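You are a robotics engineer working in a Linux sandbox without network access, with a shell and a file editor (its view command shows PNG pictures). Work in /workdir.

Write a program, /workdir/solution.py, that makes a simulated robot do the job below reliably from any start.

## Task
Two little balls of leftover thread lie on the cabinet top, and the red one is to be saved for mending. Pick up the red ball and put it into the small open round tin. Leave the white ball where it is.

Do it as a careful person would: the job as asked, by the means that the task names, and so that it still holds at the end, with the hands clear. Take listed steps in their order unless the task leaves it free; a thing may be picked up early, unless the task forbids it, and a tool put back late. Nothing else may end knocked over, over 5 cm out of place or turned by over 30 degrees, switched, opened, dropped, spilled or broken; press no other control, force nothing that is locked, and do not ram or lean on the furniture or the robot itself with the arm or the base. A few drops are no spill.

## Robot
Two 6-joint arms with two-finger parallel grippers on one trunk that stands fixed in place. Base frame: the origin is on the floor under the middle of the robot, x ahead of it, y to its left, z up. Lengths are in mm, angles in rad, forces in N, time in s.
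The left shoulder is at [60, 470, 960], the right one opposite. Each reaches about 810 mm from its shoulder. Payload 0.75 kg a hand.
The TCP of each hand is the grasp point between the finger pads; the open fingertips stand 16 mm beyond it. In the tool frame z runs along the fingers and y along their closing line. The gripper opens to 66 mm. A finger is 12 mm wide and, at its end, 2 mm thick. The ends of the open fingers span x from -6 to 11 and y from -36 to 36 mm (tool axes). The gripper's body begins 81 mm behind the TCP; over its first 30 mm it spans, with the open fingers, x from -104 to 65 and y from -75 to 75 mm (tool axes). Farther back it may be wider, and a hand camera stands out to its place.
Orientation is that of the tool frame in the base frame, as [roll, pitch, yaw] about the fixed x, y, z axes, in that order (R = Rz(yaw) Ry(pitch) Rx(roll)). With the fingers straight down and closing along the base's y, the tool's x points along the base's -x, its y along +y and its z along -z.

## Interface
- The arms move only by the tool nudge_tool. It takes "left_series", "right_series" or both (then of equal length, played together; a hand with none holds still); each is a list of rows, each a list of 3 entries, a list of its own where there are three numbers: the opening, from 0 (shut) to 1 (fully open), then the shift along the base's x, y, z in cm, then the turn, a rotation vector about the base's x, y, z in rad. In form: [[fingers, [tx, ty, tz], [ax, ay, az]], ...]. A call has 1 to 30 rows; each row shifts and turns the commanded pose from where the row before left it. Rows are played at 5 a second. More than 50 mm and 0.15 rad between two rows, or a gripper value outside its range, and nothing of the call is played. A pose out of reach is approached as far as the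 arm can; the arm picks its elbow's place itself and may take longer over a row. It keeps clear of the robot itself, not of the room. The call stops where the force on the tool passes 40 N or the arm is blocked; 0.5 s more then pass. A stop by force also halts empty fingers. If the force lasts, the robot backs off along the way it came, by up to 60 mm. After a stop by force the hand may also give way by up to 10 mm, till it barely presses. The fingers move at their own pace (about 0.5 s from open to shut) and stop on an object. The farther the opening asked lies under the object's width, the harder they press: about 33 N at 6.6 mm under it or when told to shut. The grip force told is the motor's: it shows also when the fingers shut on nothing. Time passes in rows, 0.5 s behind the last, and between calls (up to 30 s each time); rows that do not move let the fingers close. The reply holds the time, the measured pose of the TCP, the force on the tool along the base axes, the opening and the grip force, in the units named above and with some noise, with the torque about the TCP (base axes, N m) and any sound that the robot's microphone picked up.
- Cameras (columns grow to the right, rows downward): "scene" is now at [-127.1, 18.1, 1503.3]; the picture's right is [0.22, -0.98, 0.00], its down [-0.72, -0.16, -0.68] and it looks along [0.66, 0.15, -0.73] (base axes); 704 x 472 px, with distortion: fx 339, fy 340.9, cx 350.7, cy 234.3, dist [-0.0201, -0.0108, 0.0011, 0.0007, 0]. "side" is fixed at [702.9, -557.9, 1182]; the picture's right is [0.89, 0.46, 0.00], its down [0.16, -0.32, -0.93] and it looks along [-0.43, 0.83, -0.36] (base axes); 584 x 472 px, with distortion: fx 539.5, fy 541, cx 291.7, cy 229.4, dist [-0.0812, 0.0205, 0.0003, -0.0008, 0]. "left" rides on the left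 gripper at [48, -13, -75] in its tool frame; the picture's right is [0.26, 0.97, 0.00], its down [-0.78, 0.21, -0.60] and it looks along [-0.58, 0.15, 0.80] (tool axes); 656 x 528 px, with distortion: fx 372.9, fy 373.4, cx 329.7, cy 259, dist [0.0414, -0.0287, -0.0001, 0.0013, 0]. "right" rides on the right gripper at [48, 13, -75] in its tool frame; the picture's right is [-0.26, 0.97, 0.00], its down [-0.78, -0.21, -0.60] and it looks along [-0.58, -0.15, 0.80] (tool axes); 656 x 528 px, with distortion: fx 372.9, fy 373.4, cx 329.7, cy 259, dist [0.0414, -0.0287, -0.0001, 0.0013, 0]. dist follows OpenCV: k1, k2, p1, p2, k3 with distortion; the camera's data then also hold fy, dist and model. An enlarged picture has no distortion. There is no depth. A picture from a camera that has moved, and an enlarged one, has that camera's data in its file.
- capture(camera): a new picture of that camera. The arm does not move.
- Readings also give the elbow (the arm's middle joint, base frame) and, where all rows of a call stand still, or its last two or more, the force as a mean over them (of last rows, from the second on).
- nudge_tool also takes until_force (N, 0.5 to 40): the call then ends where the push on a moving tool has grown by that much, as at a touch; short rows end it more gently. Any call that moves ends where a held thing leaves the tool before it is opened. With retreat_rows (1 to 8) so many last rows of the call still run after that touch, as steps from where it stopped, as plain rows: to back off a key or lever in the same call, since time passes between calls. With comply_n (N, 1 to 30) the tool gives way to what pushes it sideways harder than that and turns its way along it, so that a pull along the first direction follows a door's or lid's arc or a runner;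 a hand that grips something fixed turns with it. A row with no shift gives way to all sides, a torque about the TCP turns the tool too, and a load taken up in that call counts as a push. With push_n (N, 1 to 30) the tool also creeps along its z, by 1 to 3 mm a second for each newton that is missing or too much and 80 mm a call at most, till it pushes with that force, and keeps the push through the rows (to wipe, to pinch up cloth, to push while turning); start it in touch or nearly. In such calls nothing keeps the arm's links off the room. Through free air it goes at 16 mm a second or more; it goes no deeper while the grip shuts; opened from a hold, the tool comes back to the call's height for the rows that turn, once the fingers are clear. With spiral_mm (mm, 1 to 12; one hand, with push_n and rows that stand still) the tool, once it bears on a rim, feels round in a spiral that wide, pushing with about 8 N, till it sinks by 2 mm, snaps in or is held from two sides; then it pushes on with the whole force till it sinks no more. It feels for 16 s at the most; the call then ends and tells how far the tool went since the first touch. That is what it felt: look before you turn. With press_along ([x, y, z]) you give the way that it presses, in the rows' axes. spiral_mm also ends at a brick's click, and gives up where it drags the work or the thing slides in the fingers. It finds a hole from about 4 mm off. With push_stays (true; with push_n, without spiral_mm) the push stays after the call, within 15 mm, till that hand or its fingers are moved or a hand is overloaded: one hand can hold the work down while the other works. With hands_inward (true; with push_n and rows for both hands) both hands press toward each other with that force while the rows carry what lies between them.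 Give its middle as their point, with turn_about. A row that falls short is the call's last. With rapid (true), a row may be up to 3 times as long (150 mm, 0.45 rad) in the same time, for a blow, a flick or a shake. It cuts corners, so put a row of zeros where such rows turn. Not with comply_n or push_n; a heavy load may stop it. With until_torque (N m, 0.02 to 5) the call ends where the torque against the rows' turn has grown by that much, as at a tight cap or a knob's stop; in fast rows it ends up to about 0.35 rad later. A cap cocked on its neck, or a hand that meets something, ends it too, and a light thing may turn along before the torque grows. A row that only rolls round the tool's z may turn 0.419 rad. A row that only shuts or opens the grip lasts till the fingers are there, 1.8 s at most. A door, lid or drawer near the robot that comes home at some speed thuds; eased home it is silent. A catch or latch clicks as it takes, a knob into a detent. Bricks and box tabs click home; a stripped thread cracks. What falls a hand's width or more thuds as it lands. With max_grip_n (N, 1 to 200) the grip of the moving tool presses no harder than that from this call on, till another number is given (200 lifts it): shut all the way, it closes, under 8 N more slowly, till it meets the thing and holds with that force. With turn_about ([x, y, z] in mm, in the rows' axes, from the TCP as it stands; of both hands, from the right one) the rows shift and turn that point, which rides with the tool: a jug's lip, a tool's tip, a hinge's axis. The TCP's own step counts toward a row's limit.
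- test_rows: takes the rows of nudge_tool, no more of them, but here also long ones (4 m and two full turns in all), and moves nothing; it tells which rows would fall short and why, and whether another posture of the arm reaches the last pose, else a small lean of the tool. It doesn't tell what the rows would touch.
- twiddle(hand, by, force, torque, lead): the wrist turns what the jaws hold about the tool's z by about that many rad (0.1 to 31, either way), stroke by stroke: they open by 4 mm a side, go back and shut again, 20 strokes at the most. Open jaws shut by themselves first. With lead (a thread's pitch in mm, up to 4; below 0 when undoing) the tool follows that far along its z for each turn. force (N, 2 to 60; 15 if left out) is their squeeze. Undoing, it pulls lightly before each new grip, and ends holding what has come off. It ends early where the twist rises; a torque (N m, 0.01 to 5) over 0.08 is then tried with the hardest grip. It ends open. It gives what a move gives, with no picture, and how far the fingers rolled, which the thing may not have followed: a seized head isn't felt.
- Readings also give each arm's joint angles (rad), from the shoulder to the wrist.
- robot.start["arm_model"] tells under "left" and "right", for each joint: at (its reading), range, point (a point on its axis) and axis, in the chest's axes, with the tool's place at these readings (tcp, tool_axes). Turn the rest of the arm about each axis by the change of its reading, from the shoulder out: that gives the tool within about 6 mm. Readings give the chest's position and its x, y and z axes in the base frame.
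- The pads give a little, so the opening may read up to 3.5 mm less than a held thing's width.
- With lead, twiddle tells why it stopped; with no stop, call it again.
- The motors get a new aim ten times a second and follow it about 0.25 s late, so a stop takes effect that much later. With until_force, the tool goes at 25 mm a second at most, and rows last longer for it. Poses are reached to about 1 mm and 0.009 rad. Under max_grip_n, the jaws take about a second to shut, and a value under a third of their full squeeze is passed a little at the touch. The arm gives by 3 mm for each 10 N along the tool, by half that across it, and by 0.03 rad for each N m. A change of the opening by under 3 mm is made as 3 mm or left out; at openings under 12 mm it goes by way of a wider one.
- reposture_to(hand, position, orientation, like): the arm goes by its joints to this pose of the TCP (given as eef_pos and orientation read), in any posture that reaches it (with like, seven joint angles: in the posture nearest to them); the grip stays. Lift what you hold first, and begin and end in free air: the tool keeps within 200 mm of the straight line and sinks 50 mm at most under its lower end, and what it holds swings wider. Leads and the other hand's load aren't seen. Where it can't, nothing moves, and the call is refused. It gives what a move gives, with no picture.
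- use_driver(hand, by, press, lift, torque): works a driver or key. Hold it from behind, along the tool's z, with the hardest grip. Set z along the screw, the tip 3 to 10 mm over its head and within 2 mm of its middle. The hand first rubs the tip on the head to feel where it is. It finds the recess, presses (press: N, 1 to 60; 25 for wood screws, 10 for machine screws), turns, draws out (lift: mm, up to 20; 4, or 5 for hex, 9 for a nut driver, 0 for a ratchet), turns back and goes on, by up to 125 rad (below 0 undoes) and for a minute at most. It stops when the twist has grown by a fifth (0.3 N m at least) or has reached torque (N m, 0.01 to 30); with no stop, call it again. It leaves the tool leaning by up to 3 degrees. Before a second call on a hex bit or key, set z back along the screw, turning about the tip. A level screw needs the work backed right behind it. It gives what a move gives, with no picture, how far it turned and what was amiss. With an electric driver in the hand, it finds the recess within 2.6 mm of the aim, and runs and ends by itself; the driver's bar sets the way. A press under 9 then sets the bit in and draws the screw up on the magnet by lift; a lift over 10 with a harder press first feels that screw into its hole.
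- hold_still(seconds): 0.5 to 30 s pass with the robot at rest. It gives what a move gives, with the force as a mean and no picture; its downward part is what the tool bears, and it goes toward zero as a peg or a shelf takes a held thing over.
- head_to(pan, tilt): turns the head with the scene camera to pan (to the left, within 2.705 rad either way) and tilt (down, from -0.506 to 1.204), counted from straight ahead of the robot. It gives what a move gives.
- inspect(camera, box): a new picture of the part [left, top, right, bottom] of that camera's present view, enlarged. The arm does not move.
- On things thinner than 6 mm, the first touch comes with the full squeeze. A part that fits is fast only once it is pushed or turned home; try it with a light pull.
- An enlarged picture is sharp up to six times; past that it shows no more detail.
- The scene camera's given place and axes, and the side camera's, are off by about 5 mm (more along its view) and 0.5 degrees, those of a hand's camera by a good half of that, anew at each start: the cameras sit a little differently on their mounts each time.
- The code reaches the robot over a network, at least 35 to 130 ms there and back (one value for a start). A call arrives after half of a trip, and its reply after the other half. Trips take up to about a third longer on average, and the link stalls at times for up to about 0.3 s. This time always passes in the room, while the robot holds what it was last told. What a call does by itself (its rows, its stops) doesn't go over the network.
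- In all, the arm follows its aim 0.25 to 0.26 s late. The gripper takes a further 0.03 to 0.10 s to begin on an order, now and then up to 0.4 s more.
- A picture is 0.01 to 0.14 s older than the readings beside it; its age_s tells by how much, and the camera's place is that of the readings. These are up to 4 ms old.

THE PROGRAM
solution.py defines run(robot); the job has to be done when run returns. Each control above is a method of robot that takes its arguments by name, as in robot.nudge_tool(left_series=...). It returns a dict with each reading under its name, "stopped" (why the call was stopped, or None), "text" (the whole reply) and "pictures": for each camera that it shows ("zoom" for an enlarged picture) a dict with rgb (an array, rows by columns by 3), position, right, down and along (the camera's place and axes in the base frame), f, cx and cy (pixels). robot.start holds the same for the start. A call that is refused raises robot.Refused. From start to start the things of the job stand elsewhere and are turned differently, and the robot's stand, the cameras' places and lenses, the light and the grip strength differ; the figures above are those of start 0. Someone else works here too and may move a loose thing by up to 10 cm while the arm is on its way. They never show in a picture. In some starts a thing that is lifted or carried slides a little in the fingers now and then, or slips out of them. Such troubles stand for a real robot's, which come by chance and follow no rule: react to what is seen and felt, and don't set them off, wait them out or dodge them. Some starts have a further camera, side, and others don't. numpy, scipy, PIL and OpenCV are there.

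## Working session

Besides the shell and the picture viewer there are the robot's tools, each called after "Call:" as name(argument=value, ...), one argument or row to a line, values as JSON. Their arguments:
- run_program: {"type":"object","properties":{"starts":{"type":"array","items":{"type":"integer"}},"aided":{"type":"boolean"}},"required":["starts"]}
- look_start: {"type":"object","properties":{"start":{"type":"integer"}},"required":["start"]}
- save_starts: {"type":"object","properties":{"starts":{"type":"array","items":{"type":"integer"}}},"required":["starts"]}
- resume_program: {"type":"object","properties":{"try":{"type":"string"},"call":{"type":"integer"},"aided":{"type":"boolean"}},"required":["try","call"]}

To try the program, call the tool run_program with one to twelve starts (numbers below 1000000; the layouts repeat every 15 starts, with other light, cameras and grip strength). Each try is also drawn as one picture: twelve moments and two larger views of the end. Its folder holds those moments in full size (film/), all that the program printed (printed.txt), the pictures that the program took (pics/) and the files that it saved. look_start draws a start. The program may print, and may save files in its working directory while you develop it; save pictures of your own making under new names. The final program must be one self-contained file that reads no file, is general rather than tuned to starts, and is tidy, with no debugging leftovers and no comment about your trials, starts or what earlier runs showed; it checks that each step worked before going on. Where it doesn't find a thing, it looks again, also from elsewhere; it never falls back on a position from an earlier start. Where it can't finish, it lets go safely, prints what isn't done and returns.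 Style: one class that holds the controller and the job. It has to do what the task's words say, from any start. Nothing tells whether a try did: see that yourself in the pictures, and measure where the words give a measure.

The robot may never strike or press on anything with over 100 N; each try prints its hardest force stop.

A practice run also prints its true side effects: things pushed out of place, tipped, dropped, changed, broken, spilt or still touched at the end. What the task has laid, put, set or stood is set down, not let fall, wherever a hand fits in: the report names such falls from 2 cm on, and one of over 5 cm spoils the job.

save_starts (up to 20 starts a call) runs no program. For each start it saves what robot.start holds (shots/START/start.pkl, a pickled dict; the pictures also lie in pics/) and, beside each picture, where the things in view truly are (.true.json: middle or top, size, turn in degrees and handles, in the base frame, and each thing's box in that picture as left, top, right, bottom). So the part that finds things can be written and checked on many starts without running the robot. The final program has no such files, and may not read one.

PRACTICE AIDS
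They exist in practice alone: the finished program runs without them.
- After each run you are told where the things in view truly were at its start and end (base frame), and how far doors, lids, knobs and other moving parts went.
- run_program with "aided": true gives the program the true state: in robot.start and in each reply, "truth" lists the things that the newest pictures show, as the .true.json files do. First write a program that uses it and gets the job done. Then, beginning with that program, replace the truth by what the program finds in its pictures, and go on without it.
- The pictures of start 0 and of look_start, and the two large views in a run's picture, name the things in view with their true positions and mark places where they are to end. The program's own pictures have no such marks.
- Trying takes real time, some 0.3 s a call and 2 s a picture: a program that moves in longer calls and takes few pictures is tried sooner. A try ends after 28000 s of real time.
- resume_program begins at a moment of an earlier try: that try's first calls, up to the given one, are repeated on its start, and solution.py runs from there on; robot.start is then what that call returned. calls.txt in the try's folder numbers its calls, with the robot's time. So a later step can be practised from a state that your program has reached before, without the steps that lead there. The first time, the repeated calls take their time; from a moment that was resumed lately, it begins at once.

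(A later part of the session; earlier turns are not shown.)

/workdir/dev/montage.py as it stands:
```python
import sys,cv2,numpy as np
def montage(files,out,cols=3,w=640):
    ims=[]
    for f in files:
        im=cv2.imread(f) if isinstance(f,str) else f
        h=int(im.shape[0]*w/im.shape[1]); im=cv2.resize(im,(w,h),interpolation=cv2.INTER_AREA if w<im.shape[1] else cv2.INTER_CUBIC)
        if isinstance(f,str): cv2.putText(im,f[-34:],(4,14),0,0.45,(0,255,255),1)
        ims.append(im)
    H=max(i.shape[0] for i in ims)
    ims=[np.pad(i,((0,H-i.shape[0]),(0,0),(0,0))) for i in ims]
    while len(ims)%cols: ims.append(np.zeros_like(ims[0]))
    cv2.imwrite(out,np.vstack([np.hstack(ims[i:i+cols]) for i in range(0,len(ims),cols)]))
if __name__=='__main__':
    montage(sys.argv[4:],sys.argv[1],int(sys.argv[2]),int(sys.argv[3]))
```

```bash
cd /workdir && cat dev/job.py
```

```text
"""Pick up the red ball of thread and set it down in the small open tin.

Lengths are in mm and angles in rad. Places are in the base frame unless marked as tool frame.
"""
import cv2
import numpy as np
from scipy.spatial.transform import Rotation

# The arms.
SIDES = {"left": 1, "right": -1}
JOINTS = [0, 1, 3, 4, 5, 6]
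STICTION = np.array([2, 22, 8, 2, 4, 2]) * 1e-3  # how far a moving joint trails its aim
ARM_LENGTH = 606  # from the shoulder to the wrist
WRIST_REACH = 588
LEAST_WRIST_BEND = 0.35
WRIST_TO_TCP = 200
MAX_LEAN = 0.9
GATE, PARK, PARK_YAW = np.array([245, 100, 1040]), np.array([230, 330, 1080]), 0.69  # for the left arm
HANDOVER = np.array([400, 0])  # both arms reach round here
HEAD_TILT = 0.92
PLATFORM_FRONT, PLATFORM_TOP = 180, 855  # the deck that the arms stand on

# The hand, in the tool frame.
FULL_GAP = 66
TIP = np.array([3.3, 0, 16])
TIP_HALF_WIDTH = 5.2
FINGER_SKEW = 0.13  # a finger's middle runs back from its tip toward -x by that much
GRIP_FORCE = 6
# Straight edges and outline of a finger; y counts outward from its pad.
FINGER_EDGES = np.array([
    [[-1.9, -0.3, 16], [8.5, -0.2, 16]], [[-1.9, -0.3, 16], [-12.5, 2.6, -14]],
    [[7.9, 1.9, 16], [13.9, 14.7, -14]], [[1.6, 1.7, -1.2], [-6.4, 3.8, -24]],
    [[1.6, 1.7, -1.2], [5.8, 4.2, -24]]])
FINGER_HULL = np.array([[-3, -1, 17], [10, -1, 17], [10, 3, 17], [-3, 3, 17],
                        [-30, -1, -45], [22, -1, -45], [22, 30, -45], [-30, 30, -45]])
# Spheres (x, y, z, radius) round the fingers, the rail, the camera, the drive and the wrist.
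HAND_SPHERES = np.array([
    [3, -32, 6, 10], [3, 32, 6, 10], [0, -38, -18, 16], [0, 38, -18, 16],
    [0, -42, -50, 26], [0, 42, -50, 26], [0, -55, -95, 30], [0, 55, -95, 30],
    [52, 0, -90, 28], [-85, 0, -118, 42], [0, 0, -140, 45], [0, 0, -200, 50]])

# The things.
USUAL_TOP = 760  # first guess for the height of the cabinet top, which is then measured
BALL_RADIUS, BALL_HEIGHT, BALL_AREA = 14, 15, 480
TIN_RADIUS, RIM_RADIUS, RIM_WIDTH, TIN_HEIGHT = 30, 28.3, 3, 40
HEIGHTS = {"ball": BALL_HEIGHT / 2, "tin": TIN_HEIGHT}
GRASP_CLEARANCE = 3  # of the fingertips over the top
RELEASE = 6  # how far the fingers part to let go in the tin
FITTING_GAPS, FITTING_DEPTHS = (27, 36), (18, 10)  # how deep the tapered fingers go into the tin
CARRY_HEIGHT = TIN_HEIGHT + 30
LOOKOUT = 110

# The part of the room in the arms' reach, mapped at one cell a millimetre.
MAP_CORNER = np.array([150, -500])
MAP_CELLS = np.stack(np.meshgrid(np.arange(700), np.arange(1000)), -1).astype(np.float32) + MAP_CORNER

# The belief holds the joints' zero errors, the head camera's pose error, the top and the things.
SLOTS = {"left": slice(0, 6), "right": slice(6, 12), "scene": slice(12, 18),
         "top": 18, "ball": slice(19, 21), "tin": slice(21, 23)}
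JOINT_DOUBT = np.array([0.03, 0.03, 0.03, 0.06, 0.04, 0.06])
TCP_DOUBT = 8
HANDOVER_COST = 2
ROUNDS = 8


class ThreadSaver:
    """Finds the ball and the tin, calibrates the arms on them and does the job."""

    def __init__(self, robot):
        self.robot = robot
        self.readings = robot.start
        self.arms = {hand: self.arm_model(hand) for hand in SIDES}
        self.trail = {hand: np.zeros(6) for hand in SIDES}
        self.opening = dict.fromkeys(SIDES, 1.0)
        self.camera_shift = {}
        self.belief = np.zeros(23)
        self.belief[SLOTS["top"]] = USUAL_TOP
        self.doubt = np.diag(np.r_[np.zeros(12), [6] * 3, [0.009] * 3, 100, [1000] * 4] ** 2)
        for hand in SIDES:
            moves = self.forward(hand, self.joints(hand))[2][:3]
            certainty = np.diag(JOINT_DOUBT ** -2) + moves.T @ moves / TCP_DOUBT ** 2
            self.doubt[SLOTS[hand], SLOTS[hand]] = np.linalg.inv(certainty)
        self.narrow_way = 0.0
        self.insertion = FITTING_DEPTHS[0]
        self.scraps = np.zeros(MAP_CELLS.shape[:2], bool)
        self.box = np.zeros(MAP_CELLS.shape[:2], bool)

    # ---------------------------------------------------------------- kinematics

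    def arm_model(self, hand):
        model = self.readings["arm_model"][hand]
        chest, axes = np.array(self.readings["chest position"]), np.array(self.readings["chest axes"])
        return {"at": np.array(model["at"])[JOINTS],
                "points": np.array(model["point"])[JOINTS] @ axes + chest,
                "axes": np.array(model["axis"])[JOINTS] @ axes,
                "tcp": np.array(model["tcp"]) @ axes + chest,
                "tool": Rotation.from_matrix((np.array(model["tool_axes"]) @ axes).T).as_matrix()}

    def forward(self, hand, angles):
        """The TCP's place, the tool's axes and the Jacobian at these joint angles."""
        arm = self.arms[hand]
        steps = Rotation.from_rotvec(arm["axes"] * (angles - arm["at"])[:, None]).as_matrix()
        turn, shift, pivots, axes = np.eye(3), np.zeros(3), [], []
        for step, point, axis in zip(steps, arm["points"], arm["axes"]):
            pivots.append(turn @ point + shift)
            axes.append(turn @ axis)
            turn, shift = turn @ step, shift + turn @ (point - step @ point)
        place = turn @ arm["tcp"] + shift
        return place, turn @ arm["tool"], np.c_[np.cross(axes, place - pivots), axes].T

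    def inverse(self, hand, place, tool, angles):
        """The joint angles, next to the given ones, that bring the tool to this pose."""
        for _ in range(30):
            now, now_tool, jacobian = self.forward(hand, angles)
            step = np.linalg.solve(jacobian, np.r_[place - now, self.turn_between(now_tool, tool)])
            if np.abs(step).max() < 1e-5:
                return angles
            angles = angles + step / max(1, np.abs(step).max() / 0.3)
        raise RuntimeError(f"the {hand} arm does not reach {np.round(place)}")

    def joints(self, hand):
        """The joint angles that fit the tool's pose as it is read."""
        tool = Rotation.from_euler("xyz", self.readings[f"{hand}_orientation"]).as_matrix()
        angles = np.array(self.readings[f"{hand}_joint angles"])[JOINTS]
        return self.inverse(hand, np.array(self.readings[f"{hand}_eef_pos"]), tool, angles)

    def pose(self, hand):
        """The calibrated pose of the tool."""
        return self.forward(hand, self.joints(hand) + self.belief[SLOTS[hand]])[:2]

    def gap(self, hand):
        return self.readings[f"{hand}_finger_gap"]

    @staticmethod
    def turn_between(first, second):
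        return Rotation.from_matrix(second @ first.T).as_rotvec()

    @staticmethod
    def downward(yaw, lean=0.0):
        """Tool axes with the fingers down, leaning toward yaw, and a level closing line."""
        return Rotation.from_euler("ZY", np.stack([yaw, -lean], -1)).as_matrix() @ np.diag([-1.0, 1, -1])

    # ---------------------------------------------------------------- seeing

    def photograph(self, camera):
        """A picture without distortion, with its camera's data and a mask of its clear part."""
        if camera == "scene":
            whole = self.robot.capture(camera=camera)["pictures"][camera]
            view = self.make_view(whole, camera)
            corners = MAP_CELLS[[0, 0, -1, -1], [0, -1, 0, -1]]
            pixels = self.project(view, corners, self.top).clip(0, whole["rgb"].shape[1::-1])
            box = np.r_[pixels.min(0), pixels.max(0)].astype(int).tolist()
            return self.make_view(self.robot.inspect(camera=camera, box=box)["pictures"]["zoom"], camera)
        return self.make_view(self.robot.capture(camera=camera)["pictures"][camera], camera)

    def make_view(self, picture, camera):
        lens = np.array([[picture["f"], 0, picture["cx"]],
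                         [0, picture.get("fy", picture["f"]), picture["cy"]], [0, 0, 1]])
        distortion = np.array(picture.get("dist", np.zeros(5)), float)
        rgb = picture["rgb"].astype(np.float32)
        view = {"camera": camera, "lens": lens, "rgb": cv2.undistort(rgb, lens, distortion),
                "clear": cv2.undistort(np.ones(rgb.shape[:2], np.float32), lens, distortion),
                "origin": np.array(picture["position"], float),
                "axes": np.array([picture["right"], picture["down"], picture["along"]], float)}
        if camera in SIDES:
            view["joints"] = self.joints(camera)
            place, tool, _ = self.forward(camera, view["joints"])
            view["origin"], view["axes"] = (view["origin"] - place) @ tool, view["axes"] @ tool
            if camera not in self.camera_shift:
                self.camera_shift[camera] = self.fit_fingers(view)
            view["origin"] += self.camera_shift[camera]
            for finger in self.on_fingers(FINGER_HULL, self.gap(camera)):
                outline = self.to_pixels(view, view["origin"], view["axes"], finger)
                cv2.fillConvexPoly(view["clear"], cv2.convexHull(outline.astype(np.int32)), 0)
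        return view

    @staticmethod
    def on_fingers(points, gap):
        return np.array([(points + [0, gap / 2, 0]) * [1, side, 1] for side in (-1, 1)])

    def fit_fingers(self, view):
        """How far the hand camera sits off its stated place, from where it shows the fingers' edges."""
        edges = self.on_fingers(FINGER_EDGES, self.gap(view["camera"])).reshape(-1, 2, 1, 3)
        points = edges[:, 0] + np.linspace(0.12, 0.88, 10)[:, None] * (edges[:, 1] - edges[:, 0])
        pixels = self.to_pixels(view, view["origin"], view["axes"], points)
        across = (pixels[:, -1:] - pixels[:, :1])[..., ::-1] * [1, -1]
        across /= np.linalg.norm(across, axis=-1, keepdims=True)
        shift = np.zeros(3)
        for step, count, blur in ((1.0, 11, 2.5), (0.25, 6, 1.0)):
            image = cv2.GaussianBlur(np.log(view["rgb"] + 12), (0, 0), blur)
            line = np.arange(-count, count + 1) * step
            shifts = shift + np.stack(np.meshgrid(line, line, line), -1).reshape(-1, 3)
            pixels = self.to_pixels(view, view["origin"] + shifts[:, None, None], view["axes"], points)
            one, other = (self.sample(image, (pixels + side * across).reshape(len(shifts), -1, 2))
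                          for side in (-1.2 * blur, 1.2 * blur))
            shift = shifts[np.sqrt(np.linalg.norm(one - other, axis=-1)).mean(1).argmax()]
        return shift

    def camera_pose(self, view):
        """The camera's calibrated place and axes, and how they follow the errors of its carrier."""
        errors = self.belief[SLOTS[view["camera"]]]
        if view["camera"] == "scene":
            origin = view["origin"] + errors[:3]
            return origin, Rotation.from_rotvec(errors[3:]).apply(view["axes"]), origin, np.eye(6)
        place, tool, jacobian = self.forward(view["camera"], view["joints"] + errors)
        return place + tool @ view["origin"], view["axes"] @ tool.T, place, jacobian

    @staticmethod
    def to_pixels(view, origin, axes, points):
        local = (points - origin) @ (view["lens"] @ axes).T
        return np.where(local[..., 2:] > 1, local[..., :2] / np.maximum(local[..., 2:], 1), -10)

    def project(self, view, spots, height):
        """The pixels that show these spots of a level plane."""
        origin, axes = self.camera_pose(view)[:2]
        points = np.concatenate([spots, np.full(spots.shape[:-1] + (1,), height)], -1)
        return self.to_pixels(view, origin, axes, points)

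    @staticmethod
    def sample(image, pixels):
        return cv2.remap(image, pixels.astype(np.float32), None, cv2.INTER_LINEAR)

    def overhead(self, view, height, spots=MAP_CELLS):
        """The picture as a map of a level plane, and the cells of it that are in clear view."""
        pixels = self.project(view, spots, height)
        return self.sample(view["rgb"], pixels), self.sample(view["clear"], pixels) > 0.99

    @staticmethod
    def is_red(rgb):
        red, green, blue = np.moveaxis(rgb, -1, 0)
        return (red > 1.5 * green + 6) & (np.abs(green - blue) < 0.4 * (red - green))

    @staticmethod
    def blobs(mask, least):
        """The patches of a map that could be a ball, of which at least that share shows."""
        mask = cv2.morphologyEx(mask.astype(np.uint8), cv2.MORPH_OPEN, np.ones((int(30 * least),) * 2))
        count, labels, stats, _ = cv2.connectedComponentsWithStats(mask)
        return [labels == k for k in range(1, count)
                if least < stats[k, 4] / BALL_AREA < 3 and stats[k, 2:4].max() < 5 * BALL_RADIUS]

    def find_ball(self, view):
        """The red ball's spot, its pixel and whether all of the ball shows, or None."""
        height = self.top + HEIGHTS["ball"]
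        rgb, clear = self.overhead(view, height)
        dull, patches = 0.45 * np.percentile(rgb[clear, 1], 30), []
        for cells in self.blobs(self.is_red(rgb) & clear & ~self.box, 0.12):
            red, green, blue = np.median(rgb[cells], 0)
            if red - green > dull and red > 1.8 * green and green - blue < 0.12 * (red - green):
                patches.append(MAP_CELLS[cells])
        if not patches:
            return None
        patch = min(patches, key=lambda spots: abs(np.log(len(spots) / BALL_AREA))
                    + np.linalg.norm(spots.mean(0) - self.spot("ball")) / 400)
        middle = patch.mean(0)
        origin = self.camera_pose(view)[0]
        slant = (middle - origin[:2]) / (origin[2] - height) * BALL_HEIGHT / 4
        spread, ways = np.linalg.eigh(np.cov(patch.T) - np.outer(slant, slant))
        border = middle + (patch - middle) * 1.2
        whole = (4 * np.pi * np.sqrt(max(spread.prod(), 0)) > 0.7 * BALL_AREA
                 and self.overhead(view, height, border[None])[1].all())
        if whole:
            self.narrow_way = np.arctan2(ways[1, 0], ways[0, 0])
        return middle, self.project(view, middle[None], height), whole

    def find_tin(self, view):
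        """The tin's spot, pixels along its bright rim and whether enough of that shows, or None."""
        height = self.top + TIN_HEIGHT
        rgb, clear = self.overhead(view, height)
        plan = cv2.GaussianBlur(np.log(rgb.mean(-1) + 8), (0, 0), 1.0)
        angles = np.linspace(0, 2 * np.pi, 48, endpoint=False)
        ways = np.c_[np.cos(angles), np.sin(angles)]
        radii = RIM_RADIUS * np.array([0.86, 0.93, 1, 1.07, 1.14])
        votes = np.zeros(radii.shape + plan.shape, np.float32)

        def shifted(image, by):
            return np.roll(image, np.round(by).astype(int), (1, 0))

        for way in ways[:24:2]:
            ridge = (plan - np.maximum(shifted(plan, 4 * way), shifted(plan, -4 * way))).clip(0, 0.12) * clear
            for tally, radius in zip(votes, radii):
                tally += shifted(ridge, radius * way) + shifted(ridge, -radius * way)
        for _ in range(3):
            size, row, column = np.unravel_index(votes.argmax(), votes.shape)
            rim = self.trace_rim(view, MAP_CELLS[row, column], radii[size], ways)
            if rim is not None:
                middle = np.linalg.lstsq(np.c_[2 * rim, np.ones(len(rim))], (rim ** 2).sum(1), rcond=None)[0][:2]
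< truncated lines 288-432 >
... return middle - tool[..., 2] * depth / tool[..., 2, 2:] - tool @ TIP

    @staticmethod
    def distance_to(mask, points):
        """The level distance of points from the marked cells of a map."""
        distances = cv2.distanceTransform((~mask).astype(np.uint8), cv2.DIST_L2, 5)
        cells = (points[..., :2] - MAP_CORNER).astype(int).clip(0, np.array(mask.shape[::-1]) - 1)
        return distances[cells[..., 1], cells[..., 0]].clip(0, 1000)

    def room(self, points, thing):
        """The distance of points from all that the hand must not touch on its way to that thing."""
        heights = points[..., 2] - self.top
        gaps = [(self.distance_to(self.box, points), 0),
                (points[..., 0] - PLATFORM_FRONT, points[..., 2] - PLATFORM_TOP)]
        if thing == "ball":
            gaps += [(self.distance_to(self.scraps, points), heights - BALL_HEIGHT),
                     (np.linalg.norm(points[..., :2] - self.spot("tin"), axis=-1) - TIN_RADIUS,
                      heights - TIN_HEIGHT)]
        return np.min([np.hypot(np.maximum(out, 0), np.maximum(up, 0)) for out, up in gaps], 0)

    def choose_tool(self, hand, thing, start, standoff, spot=None):
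        """The cost and the axes of the best tool pose for a thing, coming from the pose start."""
        shoulder = self.arms[hand]["points"][1]
        spot = self.spot(thing) if spot is None else spot
        heading = np.arctan2(*(spot - shoulder[:2])[::-1])
        swings, leans = (grid.ravel() for grid in
                         np.meshgrid(np.linspace(-1.9, 1.9, 39), np.arange(-0.3, MAX_LEAN + 0.01, 0.05)))
        tools = self.downward(heading + swings, leans)
        goals = self.goal(thing, tools, spot)
        turns = Rotation.from_matrix(tools @ start[1].T).as_rotvec()
        path = [(start[0] + share * (goals - standoff * tools[..., 2] - start[0]),
                 Rotation.from_rotvec(share * turns).as_matrix() @ start[1]) for share in (0.25, 0.5, 0.75, 1)]
        places, axes = map(np.array, zip(*path, (goals - standoff / 3 * tools[..., 2], tools), (goals, tools)))

        spheres = places[:, :, None] + HAND_SPHERES[:, :3] @ axes.swapaxes(-1, -2)
        over_top = np.where(HAND_SPHERES[:, 2] < -30, spheres[..., 2] - self.top, np.inf)
        room = (np.minimum(self.room(spheres, thing), over_top) - HAND_SPHERES[:, 3]).min((0, 2))
        wrists = places - WRIST_TO_TCP * axes[..., 2] - shoulder
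        stretch = np.linalg.norm(wrists, axis=-1)
        elbows = wrists / 2 + [0, 0, 1] * np.sqrt(np.maximum(ARM_LENGTH ** 2 - stretch ** 2, 0))[..., None] / 2
        forearms = (wrists - elbows) / np.linalg.norm(wrists - elbows, axis=-1, keepdims=True)
        arm_room = self.distance_to(self.box, shoulder + wrists - np.multiply.outer([80, 160], forearms))
        possible = ((stretch[:3].max(0) < ARM_LENGTH - 6) & (stretch[3:].max(0) < WRIST_REACH) & (room > -8)
                    & ((forearms * axes[..., 2]).sum(-1).max(0) < np.cos(LEAST_WRIST_BEND))
                    & (np.linalg.norm(turns, axis=1) < 2.4))
        costs = (5 * leans ** 2 + 0.1 * swings ** 2 + 0.05 * np.linalg.norm(turns, axis=1)
                 + (np.maximum(25 - room, 0) / 12) ** 2 + (np.maximum(60 - arm_room.min((0, 1)), 0) / 25) ** 2)
        if thing == "ball":
            costs += 0.7 * np.cos(heading + swings - self.narrow_way) ** 2
        costs[~possible] = np.inf
        return costs.min(), tools[costs.argmin()]

    def gate(self, hand):
        """The pose from which an arm goes out over the top."""
        return GATE * [1, SIDES[hand], 1], self.downward(-PARK_YAW * SIDES[hand])

    def cost(self, hand, thing):
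        return self.choose_tool(hand, thing, self.gate(hand), LOOKOUT)[0]

    # ---------------------------------------------------------------- moving

    def play(self, hand, rows, **options):
        for first in range(0, len(rows), 30):
            self.readings = self.robot.nudge_tool(**{f"{hand}_series": rows[first:first + 30]}, **options)
            stop = self.readings["stopped"]
            if stop:
                self.trail[hand] = np.zeros(6)
                if self.opening[hand] > 0 and "left the tool" in stop:
                    return  # as it should, once the fingers are open
                raise RuntimeError(f"the {hand} arm {stop}")

    def follow(self, hand, aims):
        """Lead the arm's aim through these joint angles."""
        poses = [self.forward(hand, aim - self.belief[SLOTS[hand]])[:2] for aim in aims]
        rows = []
        for (first, first_tool), (second, second_tool) in zip(poses, poses[1:]):
            shift, turn = second - first, self.turn_between(first_tool, second_tool)
            parts = int(max(np.linalg.norm(shift) / 48, np.linalg.norm(turn) / 0.145)) + 1
            rows += [[self.opening[hand], (shift / parts / 10).tolist(), (turn / parts).tolist()]] * parts
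        self.play(hand, rows + [[self.opening[hand], [0, 0, 0], [0, 0, 0]]])

    def move(self, hand, place, tool, stride=30):
        """Go straight to a pose. Each joint's aim leads it by its stiction."""
        angles = self.joints(hand) + self.belief[SLOTS[hand]]
        start, start_tool, _ = self.forward(hand, angles)
        turn = self.turn_between(start_tool, tool)
        count = int(max(np.linalg.norm(place - start) / stride, np.linalg.norm(turn) / 0.11)) + 1
        trail = self.trail[hand]
        aims = [angles + trail]
        for share in np.arange(1, count + 1) / count:
            on_the_way = Rotation.from_rotvec(share * turn).as_matrix() @ start_tool
            reached = self.inverse(hand, start + share * (place - start), on_the_way, angles)
            trail = np.clip(trail + STICTION * (reached - angles) / 0.001, -STICTION, STICTION)
            aims += [angles + trail, reached + trail] if len(aims) == 1 else [reached + trail]
            angles = reached
        self.trail[hand] = trail
        self.follow(hand, aims)

    def settle(self, hand, place, tool, tolerance):
        """Come slowly along the fingers to a pose and rest there. Returns the distance that is left."""
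        self.move(hand, place - 8 * tool[:, 2], tool, stride=8)
        for _ in range(3):
            self.move(hand, place, tool, stride=4)
            if np.linalg.norm(self.pose(hand)[0] - place) < tolerance:
                break
        angles = self.joints(hand) + self.belief[SLOTS[hand]]
        trail, self.trail[hand] = self.trail[hand], np.zeros(6)
        self.follow(hand, [angles + trail, angles])
        return np.linalg.norm(self.pose(hand)[0] - place)

    def set_fingers(self, hand, opening):
        self.opening[hand] = float(min(opening, 1))
        self.play(hand, [[self.opening[hand], [0, 0, 0], [0, 0, 0]]] * 4, max_grip_n=GRIP_FORCE)

    def holds(self, hand):
        return self.opening[hand] == 0 and self.gap(hand) > BALL_HEIGHT / 2

    def back_out(self, hand, height):
        """Draw back along the fingers till their tips are that high over the top."""
        for _ in range(3):
            place, tool = self.pose(hand)
            rise = self.top + height - (place + tool @ TIP)[2]
            if rise < 10:
                return
            self.move(hand, place + tool[:, 2] * rise / tool[2, 2], tool, stride=12)
        raise RuntimeError(f"the {hand} hand did not come up")

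    def park(self, hand):
        """Take an empty hand off the top and out of the head camera's view."""
        parked, tool = PARK * [1, SIDES[hand], 1], self.gate(hand)[1]
        if np.linalg.norm(self.pose(hand)[0] - parked) < 60:
            return
        self.back_out(hand, LOOKOUT)
        self.opening[hand] = 1.0
        aside = max(SIDES[hand] * self.pose(hand)[0][1], GATE[1])
        self.move(hand, np.array([GATE[0], SIDES[hand] * aside, GATE[2]]), tool)
        self.move(hand, parked, tool)

    def go_out(self, hand):
        self.move(hand, *self.gate(hand))
        return self.look(hand)

    def hover(self, hand, thing, standoff, spot=None):
        """Go to a pose that far back along the fingers from the goal. Returns the tool's axes."""
        cost, tool = self.choose_tool(hand, thing, self.pose(hand), standoff, spot)
        if np.isinf(cost):
            raise RuntimeError(f"the {hand} hand has no free way to the {thing}")
        self.move(hand, self.goal(thing, tool, spot) - standoff * tool[:, 2], tool)
        return tool

    def line_up(self, hand, thing, stages):
        """Come down on a thing by stages of (standoff, tolerance), with a look at each."""
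        stage, tool = 0, None
        for _ in range(12):
            (standoff, tolerance), aimed = stages[stage], self.spot(thing)
            if stage < len(stages) - 1:
                tool = self.hover(hand, thing, standoff)
            else:
                self.move(hand, self.goal(thing, tool) - standoff * tool[:, 2], tool, stride=10)
            if thing == "tin" and not self.holds(hand):
                raise RuntimeError("the ball has slipped out of the fingers")
            if thing not in self.look(hand)["found"] and thing not in self.look("scene")["found"]:
                raise RuntimeError(f"the {thing} is not where it was")
            if np.linalg.norm(self.spot(thing) - aimed) > 25:
                self.back_out(hand, CARRY_HEIGHT)
                stage = 0
            elif np.linalg.norm(((self.goal(thing, tool) - self.pose(hand)[0]) @ tool)[:2]) < tolerance:
                stage += 1
                if stage == len(stages):
                    return tool
        raise RuntimeError(f"the {hand} hand did not get in line with the {thing}")

    # ---------------------------------------------------------------- the job

    def survey(self):
        """Look over the top with the arms aside, then from other places if a thing doesn't show."""
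        for hand in SIDES:
            self.park(hand)
        found = set()
        for pan in (0, 0.3, -0.3):
            self.readings = self.robot.head_to(pan=pan, tilt=HEAD_TILT)
            view = self.look("scene")
            self.map_box(view)
            found |= view["found"]
            if len(found) == 2:
                return found
        for hand in SIDES:
            found |= self.go_out(hand)["found"]
            self.park(hand)
            if len(found) == 2:
                break
        return found

    def check_tin(self, hand):
        """Look into the tin from above, which also calibrates the arm. True if the red ball lies in it."""
        for _ in range(3):
            aimed = self.spot("tin")
            self.hover(hand, "tin", LOOKOUT)
            view = self.look(hand)
            if "tin" not in view["found"]:
                break
            if np.linalg.norm(self.spot("tin") - aimed) < 25:
                return self.red_in_tin(view)
        raise RuntimeError("the tin is not where it was")

    def pick_up(self, hand):
        tool = self.line_up(hand, "ball", ((LOOKOUT, 25), (65, 10), (28, 4)))
        self.opening[hand] = 0.75
        lower = min(self.height_doubt(hand), GRASP_CLEARANCE)
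        if self.settle(hand, self.goal("ball", tool) - [0, 0, lower], tool, 2) > 7:
            raise RuntimeError("the fingers did not get down round the ball")
        self.set_fingers(hand, 0)
        if not self.holds(hand):
            raise RuntimeError("the fingers shut on nothing")
        self.back_out(hand, 25)
        if not (self.holds(hand) and self.red_in_fingers(self.photograph(hand))):
            raise RuntimeError("the red ball did not come up with the fingers")
        self.back_out(hand, CARRY_HEIGHT)

    def put_in_tin(self, hand):
        self.insertion = np.interp(self.gap(hand) + RELEASE, FITTING_GAPS, FITTING_DEPTHS)
        tool = self.line_up(hand, "tin", ((self.insertion + 30, 8), (self.insertion + 12, 2.5)))
        if self.settle(hand, self.goal("tin", tool), tool, 2.5) > 9:
            raise RuntimeError("the fingers did not get into the tin")
        wide = self.gap(hand) + RELEASE
        for _ in range(3):
            self.set_fingers(hand, wide / FULL_GAP)
            parted = self.gap(hand) > wide - 1.5
            self.set_fingers(hand, (self.gap(hand) - 3.5) / FULL_GAP)  # off the wall, or the tin may come along
            if parted:
                break
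            self.move(hand, self.pose(hand)[0] - 4 * tool[:, 2], tool)
        self.back_out(hand, CARRY_HEIGHT)
        if self.red_in_fingers(self.photograph(hand)):
            self.set_fingers(hand, 0)
            raise RuntimeError("the ball did not leave the fingers")
        self.opening[hand] = 1.0
        self.back_out(hand, LOOKOUT)

    def set_down(self, hand):
        """Lay the held ball on a free spot of the top that both arms reach."""
        spots = HANDOVER + np.mgrid[-50:51:10, -80:81:10].reshape(2, -1).T
        room = self.room(np.c_[spots, np.full(len(spots), self.top)], "ball")
        spot = spots[(room.clip(0, 90) - 0.1 * np.linalg.norm(spots - HANDOVER, axis=1)).argmax()]
        self.back_out(hand, CARRY_HEIGHT)
        tool = self.hover(hand, "ball", CARRY_HEIGHT, spot)
        self.settle(hand, self.goal("ball", tool, spot) + [0, 0, 2], tool, 3)
        self.set_fingers(hand, 0.75)

    def attempt(self):
        """One go at the job, from empty hands. True once the red ball is seen lying in the tin."""
        found = self.survey()
        if "tin" not in found:
            raise RuntimeError("the tin was not found")
        costs = {hand: (self.cost(hand, "tin"), self.cost(hand, "ball") if "ball" in found else 0)
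                 for hand in SIDES}
        hand = min(SIDES, key=lambda side: costs[side][0] + min(
            costs[side][1], min(cost[1] for cost in costs.values()) + HANDOVER_COST, 100))
        self.go_out(hand)
        if self.check_tin(hand):
            return True
        if "ball" not in found:
            raise RuntimeError("the red ball was not found")
        helper, = set(SIDES) - {hand}
        if self.cost(hand, "ball") > self.cost(helper, "ball") + HANDOVER_COST:
            self.park(hand)
            self.go_out(helper)
            self.pick_up(helper)
            self.set_down(helper)
            return False
        self.pick_up(hand)
        self.put_in_tin(hand)
        return self.check_tin(hand)

    def safely(self, step, *arguments):
        try:
            return step(*arguments)
        except (RuntimeError, self.robot.Refused) as trouble:
            print(f"Setback: {trouble}.")
            return False

    def run(self):
        done = False
        for _ in range(ROUNDS):
            done = self.safely(self.attempt)
            for hand in filter(self.holds, SIDES):
                self.safely(self.set_down, hand)
            if done:
                break
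        for hand in SIDES:
            self.safely(self.park, hand)
        print("Done: the red ball lies in the tin." if done else "Not done: the red ball is not in the tin.")


def run(robot):
    ThreadSaver(robot).run()
```

```bash
cd /workdir && python3 dev/sum.py 009; cat dev/tail.py; cat dev/show.py; cat dev/sum.py
```

```text
009_start8 | grip r y38 l-0 gap 22.0 h 1.8 r1.00 !!  37.7 SETBACK the tin is not where it was rel l-0 49.5/49.8 h 6.0 M#12b | grip l y2 l9 gap 20.2 h 2.0 r0.89 rel l-0 26.2/26.2 h 22.0 r0.00 M#23b
009_start9 | grip r y-31 l-0 gap 20.9 h 1.1 r1.00 rel l-0 26.7/26.6 h 21.2 r0.00 M#13b
009_start10 | grip r y1 l-0 gap 20.6 h 2.3 r1.00 rel l-0 25.0/25.2 h 22.8 r0.00 M#11b
009_start11 | grip r y18 l17 gap 21.8 h 6.0 r0.74 rel l23 26.7/26.2 h 24.0 r0.00 M#11b
009_start12 | grip l y-0 l3 gap 18.9 h 5.1 r0.99 rel l-3 24.1/24.1 h 22.1 r0.00 M#11b
009_start13 | grip l y-28 l20 gap 19.8 h 4.0 r0.98 !!  40.8 SETBACK the tin is not where it was rel l3 49.5/49.6 h 4.5 M#13b | grip l y-123 l3 gap 19.9 h 4.7 r1.00 rel l29 23.9/20.0 h 22.4 rel l29 23.9/22.7 h 23.8 r0.00 M#23t M#23b
009_start14 | grip r y21 l-0 gap 19.4 h 2.5 r0.98 rel l-0 25.4/25.3 h 22.2 r0.00 M#11b
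009_start15 | grip l y-52 l40 gap 21.5 h 4.9 r0.76 rel l6 27.5/27.4 h 24.2 r0.00 M#11b


# ---- development logging
import pickle
np.set_printoptions(precision=1,suppress=True,linewidth=200)
class Dbg(ThreadSaver):
    def __init__(s,robot):
        s.L=[]; s.V=[]; super().__init__(robot)
    def say(s,*a): s.L.append(f"{s.readings['time']:6.1f} "+' '.join(str(x) for x in a))
    def make_view(s,p,c):
        s.V.append((c,p,{k:v for k,v in s.readings.items() if k!='pictures'},s.belief.copy(),dict(s.camera_shift))); return super().make_view(p,c)
    def learn(s,v,th,seen,px,whole):
        ok=super().learn(v,th,seen,px,whole); c=v['camera']
        s.say(f'   see#{len(s.V)-1}',c,th,len(px),'w' if whole else 'p','chi %.1f'%s.chi[1],'MOVED' if s.chi[0]>1 else '','' if ok else 'REJ',s.spot(th),'top %.1f'%s.top,'hd %.1f'%s.height_doubt(c) if c!='scene' else '','nw %.0f'%(np.degrees(s.narrow_way)%180) if th=='ball' else ''); return ok
    def move(s,h,P,R,**k):
        p0=s.pose(h)[0]
        try: super().move(h,P,R,**k)
        finally:
            p,r=s.pose(h); s.say('move',h[0],P,'yaw %.0f lean %.0f'%(np.degrees(np.arctan2(-R[0,1],R[1,1])),np.degrees(np.arcsin(-R[2,0]))),'d %.0f'%np.linalg.norm(P-p0),'err',p-P,'rot %.0f'%(np.linalg.norm(s.turn_between(r,R))*1000),'gap',s.gap(h),'F',s.readings[h+'_wrist_force'])
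    def settle(s,h,P,R,t):
        m=super().settle(h,P,R,t); s.say('settled',s.pose(h)[0]-P); return m
    def set_fingers(s,h,o):
        super().set_fingers(h,o); s.say('fingers',h,round(o*66,1),'gap',s.gap(h),'force',s.readings[h+'_gripper_force'],'tip h %.1f'%((s.pose(h)[0]+s.pose(h)[1]@TIP)[2]-s.top))
    def red_in_fingers(s,v):
        c,r=s.to_pixels(v,v['origin'],v['axes'],TIP).astype(int); s.say('red share %.2f'%s.is_red(v['rgb'][r:r+40,c-25:c+25]).mean()); return super().red_in_fingers(v)
    def safely(s,f,*a):
        try: return f(*a)
        except (RuntimeError,s.robot.Refused) as t: s.say('SETBACK',t); print('SETBACK',s.readings['time'],t); return False
def run(robot):
    j=Dbg(robot)
    try: j.run()
    finally:
        open('log.txt','w').write('\n'.join(j.L)+'\n'); pickle.dump((j.V,robot.start['arm_model'],j.belief,j.box,j.scraps),open('views.pkl','wb'))
        pass
import pickle,sys; sys.path.insert(0,'dev')
import numpy as np, cv2
from montage import montage
ims=[]
for a in sys.argv[2:]:
    d,ix=a.split(':'); V=pickle.load(open(f'runs/{d}/views.pkl','rb'))[0]
    for i in (range(len(V)) if ix=='' else map(int,ix.split(','))):
        im=V[i][1]['rgb'][...,::-1].copy()
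        if V[i][0]!='scene' and sys.argv[1]=='c': im=im[:330,125:535].copy()
        else: im=cv2.resize(im,(656,528))
        cv2.putText(im,f'{d[4:]} #{i%len(V)}',(5,20),0,.6,(0,255,255),1); ims.append(cv2.resize(im,(656,528)))
montage(ims,'dev/m1.png',5,390)
import sys,glob,re
for d in sorted(glob.glob(f'/workdir/runs/{sys.argv[1]}_*'),key=lambda d:int(d.split('start')[-1])):
    L=open(d+'/log.txt').read().split('\n'); o=[]
    for i,l in enumerate(L):
        w=l.split()
        if 'fingers' in w[1:2]: 
            m=[x for x in L[:i] if ' move ' in x][-1]; y=re.search(r'yaw (\S+) lean (\S+)',m).groups()
            if w[3]=='0': o.append(f'| grip {w[2][0]} y{y[0]} l{y[1]} gap {w[5]} h {w[-1]}')
            elif 'fingers' not in L[i-1]: o.append(f'rel l{y[1]} {w[3]}/{w[5]} h {w[-1]}')
        if 'MOVED' in l: o.append(f'M{w[1][3:]}{w[3][0]}')
        if 'REJ' in l: o.append(f'REJ{w[1][3:]}{w[3][0]}')
        if 'SETBACK' in l: o.append('!!'+l[:90])
        if 'red share' in l: o.append('r'+w[-1])
    print(d.split('/')[-1],*o)
```

```bash
cd /workdir && sed -n 280,440p dev/job.py
```

```text
            for tally, radius in zip(votes, radii):
                tally += shifted(ridge, radius * way) + shifted(ridge, -radius * way)
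        for _ in range(3):
            size, row, column = np.unravel_index(votes.argmax(), votes.shape)
            rim = self.trace_rim(view, MAP_CELLS[row, column], radii[size], ways)
            if rim is not None:
                middle = np.linalg.lstsq(np.c_[2 * rim, np.ones(len(rim))], (rim ** 2).sum(1), rcond=None)[0][:2]
                return middle, self.project(view, rim, height), len(rim) > 0.45 * len(ways)
            votes[:, max(row - 8, 0):row + 8, max(column - 8, 0):column + 8] = 0
        return None

    def trace_rim(self, view, middle, radius, ways):
        """Spots on the crest of a thin bright ring near this circle, or None if there is no such ring."""
        step = 0.25
        radii = radius + np.arange(-10, 10, step)
        rgb, clear = self.overhead(view, self.top + TIN_HEIGHT, middle + radii[:, None] * ways[:, None])
        grey = cv2.GaussianBlur(rgb.mean(-1), (13, 1), 2) + 8
        half = int(RIM_WIDTH / 2 / step)
        slope = np.gradient(grey, axis=1)
        crest = np.roll(slope, half, 1) - np.roll(slope, -half, 1)
        contrast = np.log(grey / np.maximum(np.roll(grey, 2 * half, 1), np.roll(grey, -2 * half, 1)))
        hidden = (~clear | self.is_red(rgb)).astype(np.uint8)
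        shown = cv2.dilate(hidden, np.ones((1, 4 * half + 1))) == 0
        shapes = np.c_[np.ones(len(ways)), ways, ways[:, 0] ** 2 - ways[:, 1] ** 2, ways.prod(1)]
        each, curve = np.arange(len(ways)), np.full(len(ways), radius)
        for window in (4, 2.5, 1.5):
            best = np.where(np.abs(radii - curve[:, None]) < window, crest, -np.inf).argmax(1)
            good = shown[each, best] & (contrast[each, best] > 0.03)
            fit = np.linalg.solve(shapes[good].T @ shapes[good] + 0.05 * np.eye(5),
                                  shapes[good].T @ (radii[best] - radius)[good])
            curve = radius + shapes @ fit
        good &= np.abs(radii[best] - curve) < 0.8
        if good.sum() < max(0.35 * len(ways), 0.65 * shown[each, best].sum()):
            return None
        return (middle + radii[best, None] * ways)[good]

    def map_box(self, view):
        """Mark where the tall purple file box stands."""
        rgb, clear = self.overhead(view, self.top)
        red, green, blue = np.moveaxis(cv2.blur(rgb, (7, 7)) / np.median(rgb[clear], 0), -1, 0)
        purple = ((blue > 1.27 * green) & (red > 1.1 * green) & clear).astype(np.uint8)
        cells = cv2.findNonZero(cv2.morphologyEx(purple, cv2.MORPH_OPEN, np.ones((21, 21))))
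        if cells is not None:
            self.box = cv2.fillConvexPoly(np.zeros_like(purple), cv2.convexHull(cells), 1) > 0

    def map_scraps(self, view):
        """Mark the white ball and anything like it, to keep the fingers off."""
        rgb, clear = self.overhead(view, self.top + HEIGHTS["ball"])
        pale = rgb.min(-1).astype(np.uint8)
        pale[~clear] = np.median(pale[clear])
        self.scraps[clear] = False
        for cells in self.blobs(pale > 1.2 * cv2.medianBlur(pale, 61) + 5, 0.4):
            self.scraps |= cells

    def look(self, camera):
        """Take a picture and learn from it. Returns it, with the things that it shows under "found"."""
        view = self.photograph(camera)
        finders = {"tin": self.find_tin}
        if not any(map(self.holds, SIDES)):
            finders["ball"] = self.find_ball
            self.map_scraps(view)
        view["found"] = set()
        for thing, finder in finders.items():
            sighting = finder(view)
            if sighting and self.learn(view, thing, *sighting):
                view["found"].add(thing)
        return view

    def red_in_tin(self, view):
        rgb, clear = self.overhead(view, self.top + TIN_HEIGHT)
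        mouth = np.linalg.norm(MAP_CELLS - self.spot("tin"), axis=-1) < RIM_RADIUS - RIM_WIDTH
        return "tin" in view["found"] and (self.is_red(rgb) & clear & mouth).sum() > 0.1 * BALL_AREA

    def red_in_fingers(self, view):
        column, row = self.to_pixels(view, view["origin"], view["axes"], TIP).astype(int)
        return self.is_red(view["rgb"][row:row + 40, column - 25:column + 25]).mean() > 0.2

    # ---------------------------------------------------------------- believing

    @property
    def top(self):
        return self.belief[SLOTS["top"]]

    def spot(self, thing):
        return self.belief[SLOTS[thing]].copy()

    def cast(self, view, pixels, height):
        """Where the rays of these pixels meet a level plane, and their slopes."""
        origin, axes = self.camera_pose(view)[:2]
        rays = np.c_[pixels, np.ones(len(pixels))] @ np.linalg.inv(view["lens"]).T @ axes
        slopes = rays / rays[:, 2:]
        return origin + slopes * (height - origin[2]), slopes

    def misfit(self, view, thing, pixels):
        """How far a sighting lies off the belief, in units of its noise, and the Jacobian of that."""
        origin, _, pivot, carrier = self.camera_pose(view)
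        hits, slopes = self.cast(view, pixels, self.top + HEIGHTS[thing])
        offsets = hits[:, :2] - self.spot(thing)
        if thing == "tin":
            radii = np.linalg.norm(offsets, axis=1)
            ways, errors, noise = offsets / radii[:, None], radii - RIM_RADIUS, 0.9
        else:
            ways, errors, noise = np.eye(2), offsets[0], 0.4
        slants = (ways * slopes[:, :2]).sum(1)
        levers = np.c_[ways, -slants]
        jacobian = np.zeros((len(errors), len(self.belief)))
        jacobian[:, SLOTS[view["camera"]]] = np.c_[levers, np.cross(hits - pivot, levers)] @ carrier
        jacobian[:, SLOTS["top"]] = slants
        jacobian[:, SLOTS[thing]] = -ways
        noise += 0.002 * np.linalg.norm(hits[0] - origin)
        return errors / noise, jacobian / noise

    def learn(self, view, thing, seen, pixels, whole):
        """Take a sighting into the belief (iterated Kalman step); one that won't fit means a moved thing."""
        slot, before = SLOTS[thing], self.belief.copy()
        for drift in (0.2, 200):
            prior, doubt = before.copy(), self.doubt.copy()
            doubt[slot, slot] += np.eye(2) * drift ** 2
            self.belief = prior.copy()
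            self.belief[slot] = seen
            for _ in range(6):
                errors, jacobian = self.misfit(view, thing, pixels)
                if not whole:
                    errors, jacobian = errors / 10, jacobian / 10
                surprise = errors + jacobian @ (prior - self.belief)
                weights = np.linalg.inv(jacobian @ doubt @ jacobian.T + np.eye(len(errors)))
                gain = doubt @ jacobian.T @ weights
                self.belief = prior - gain @ surprise
            self.chi = (drift, surprise @ weights @ surprise)
            if surprise @ weights @ surprise < 25:
                self.doubt = doubt - gain @ jacobian @ doubt
                return True
        self.belief = before
        return False

    def height_doubt(self, hand):
        """How uncertain the height of the fingers over the top is."""
        lever = np.zeros(len(self.belief))
        lever[SLOTS[hand]] = self.forward(hand, self.joints(hand))[2][2]
        lever[SLOTS["top"]] = -1
        return np.sqrt(lever @ self.doubt @ lever)

    # ---------------------------------------------------------------- planning

    def goal(self, thing, tool, spot=None):
        """Where the TCP goes to take the ball off the top or to let go of it in the tin."""
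        spot = self.spot(thing) if spot is None else spot
        middle = np.r_[spot, self.top + HEIGHTS[thing]]
        if thing == "tin":
            return middle - tool @ (TIP - [FINGER_SKEW * self.insertion, 0, self.insertion])
        depth = HEIGHTS["ball"] - GRASP_CLEARANCE - TIP_HALF_WIDTH * np.abs(tool[..., 2, :1])
        return middle - tool[..., 2] * depth / tool[..., 2, 2:] - tool @ TIP

    @staticmethod
    def distance_to(mask, points):
        """The level distance of points from the marked cells of a map."""
        distances = cv2.distanceTransform((~mask).astype(np.uint8), cv2.DIST_L2, 5)
        cells = (points[..., :2] - MAP_CORNER).astype(int).clip(0, np.array(mask.shape[::-1]) - 1)
        return distances[cells[..., 1], cells[..., 0]].clip(0, 1000)

    def room(self, points, thing):
```

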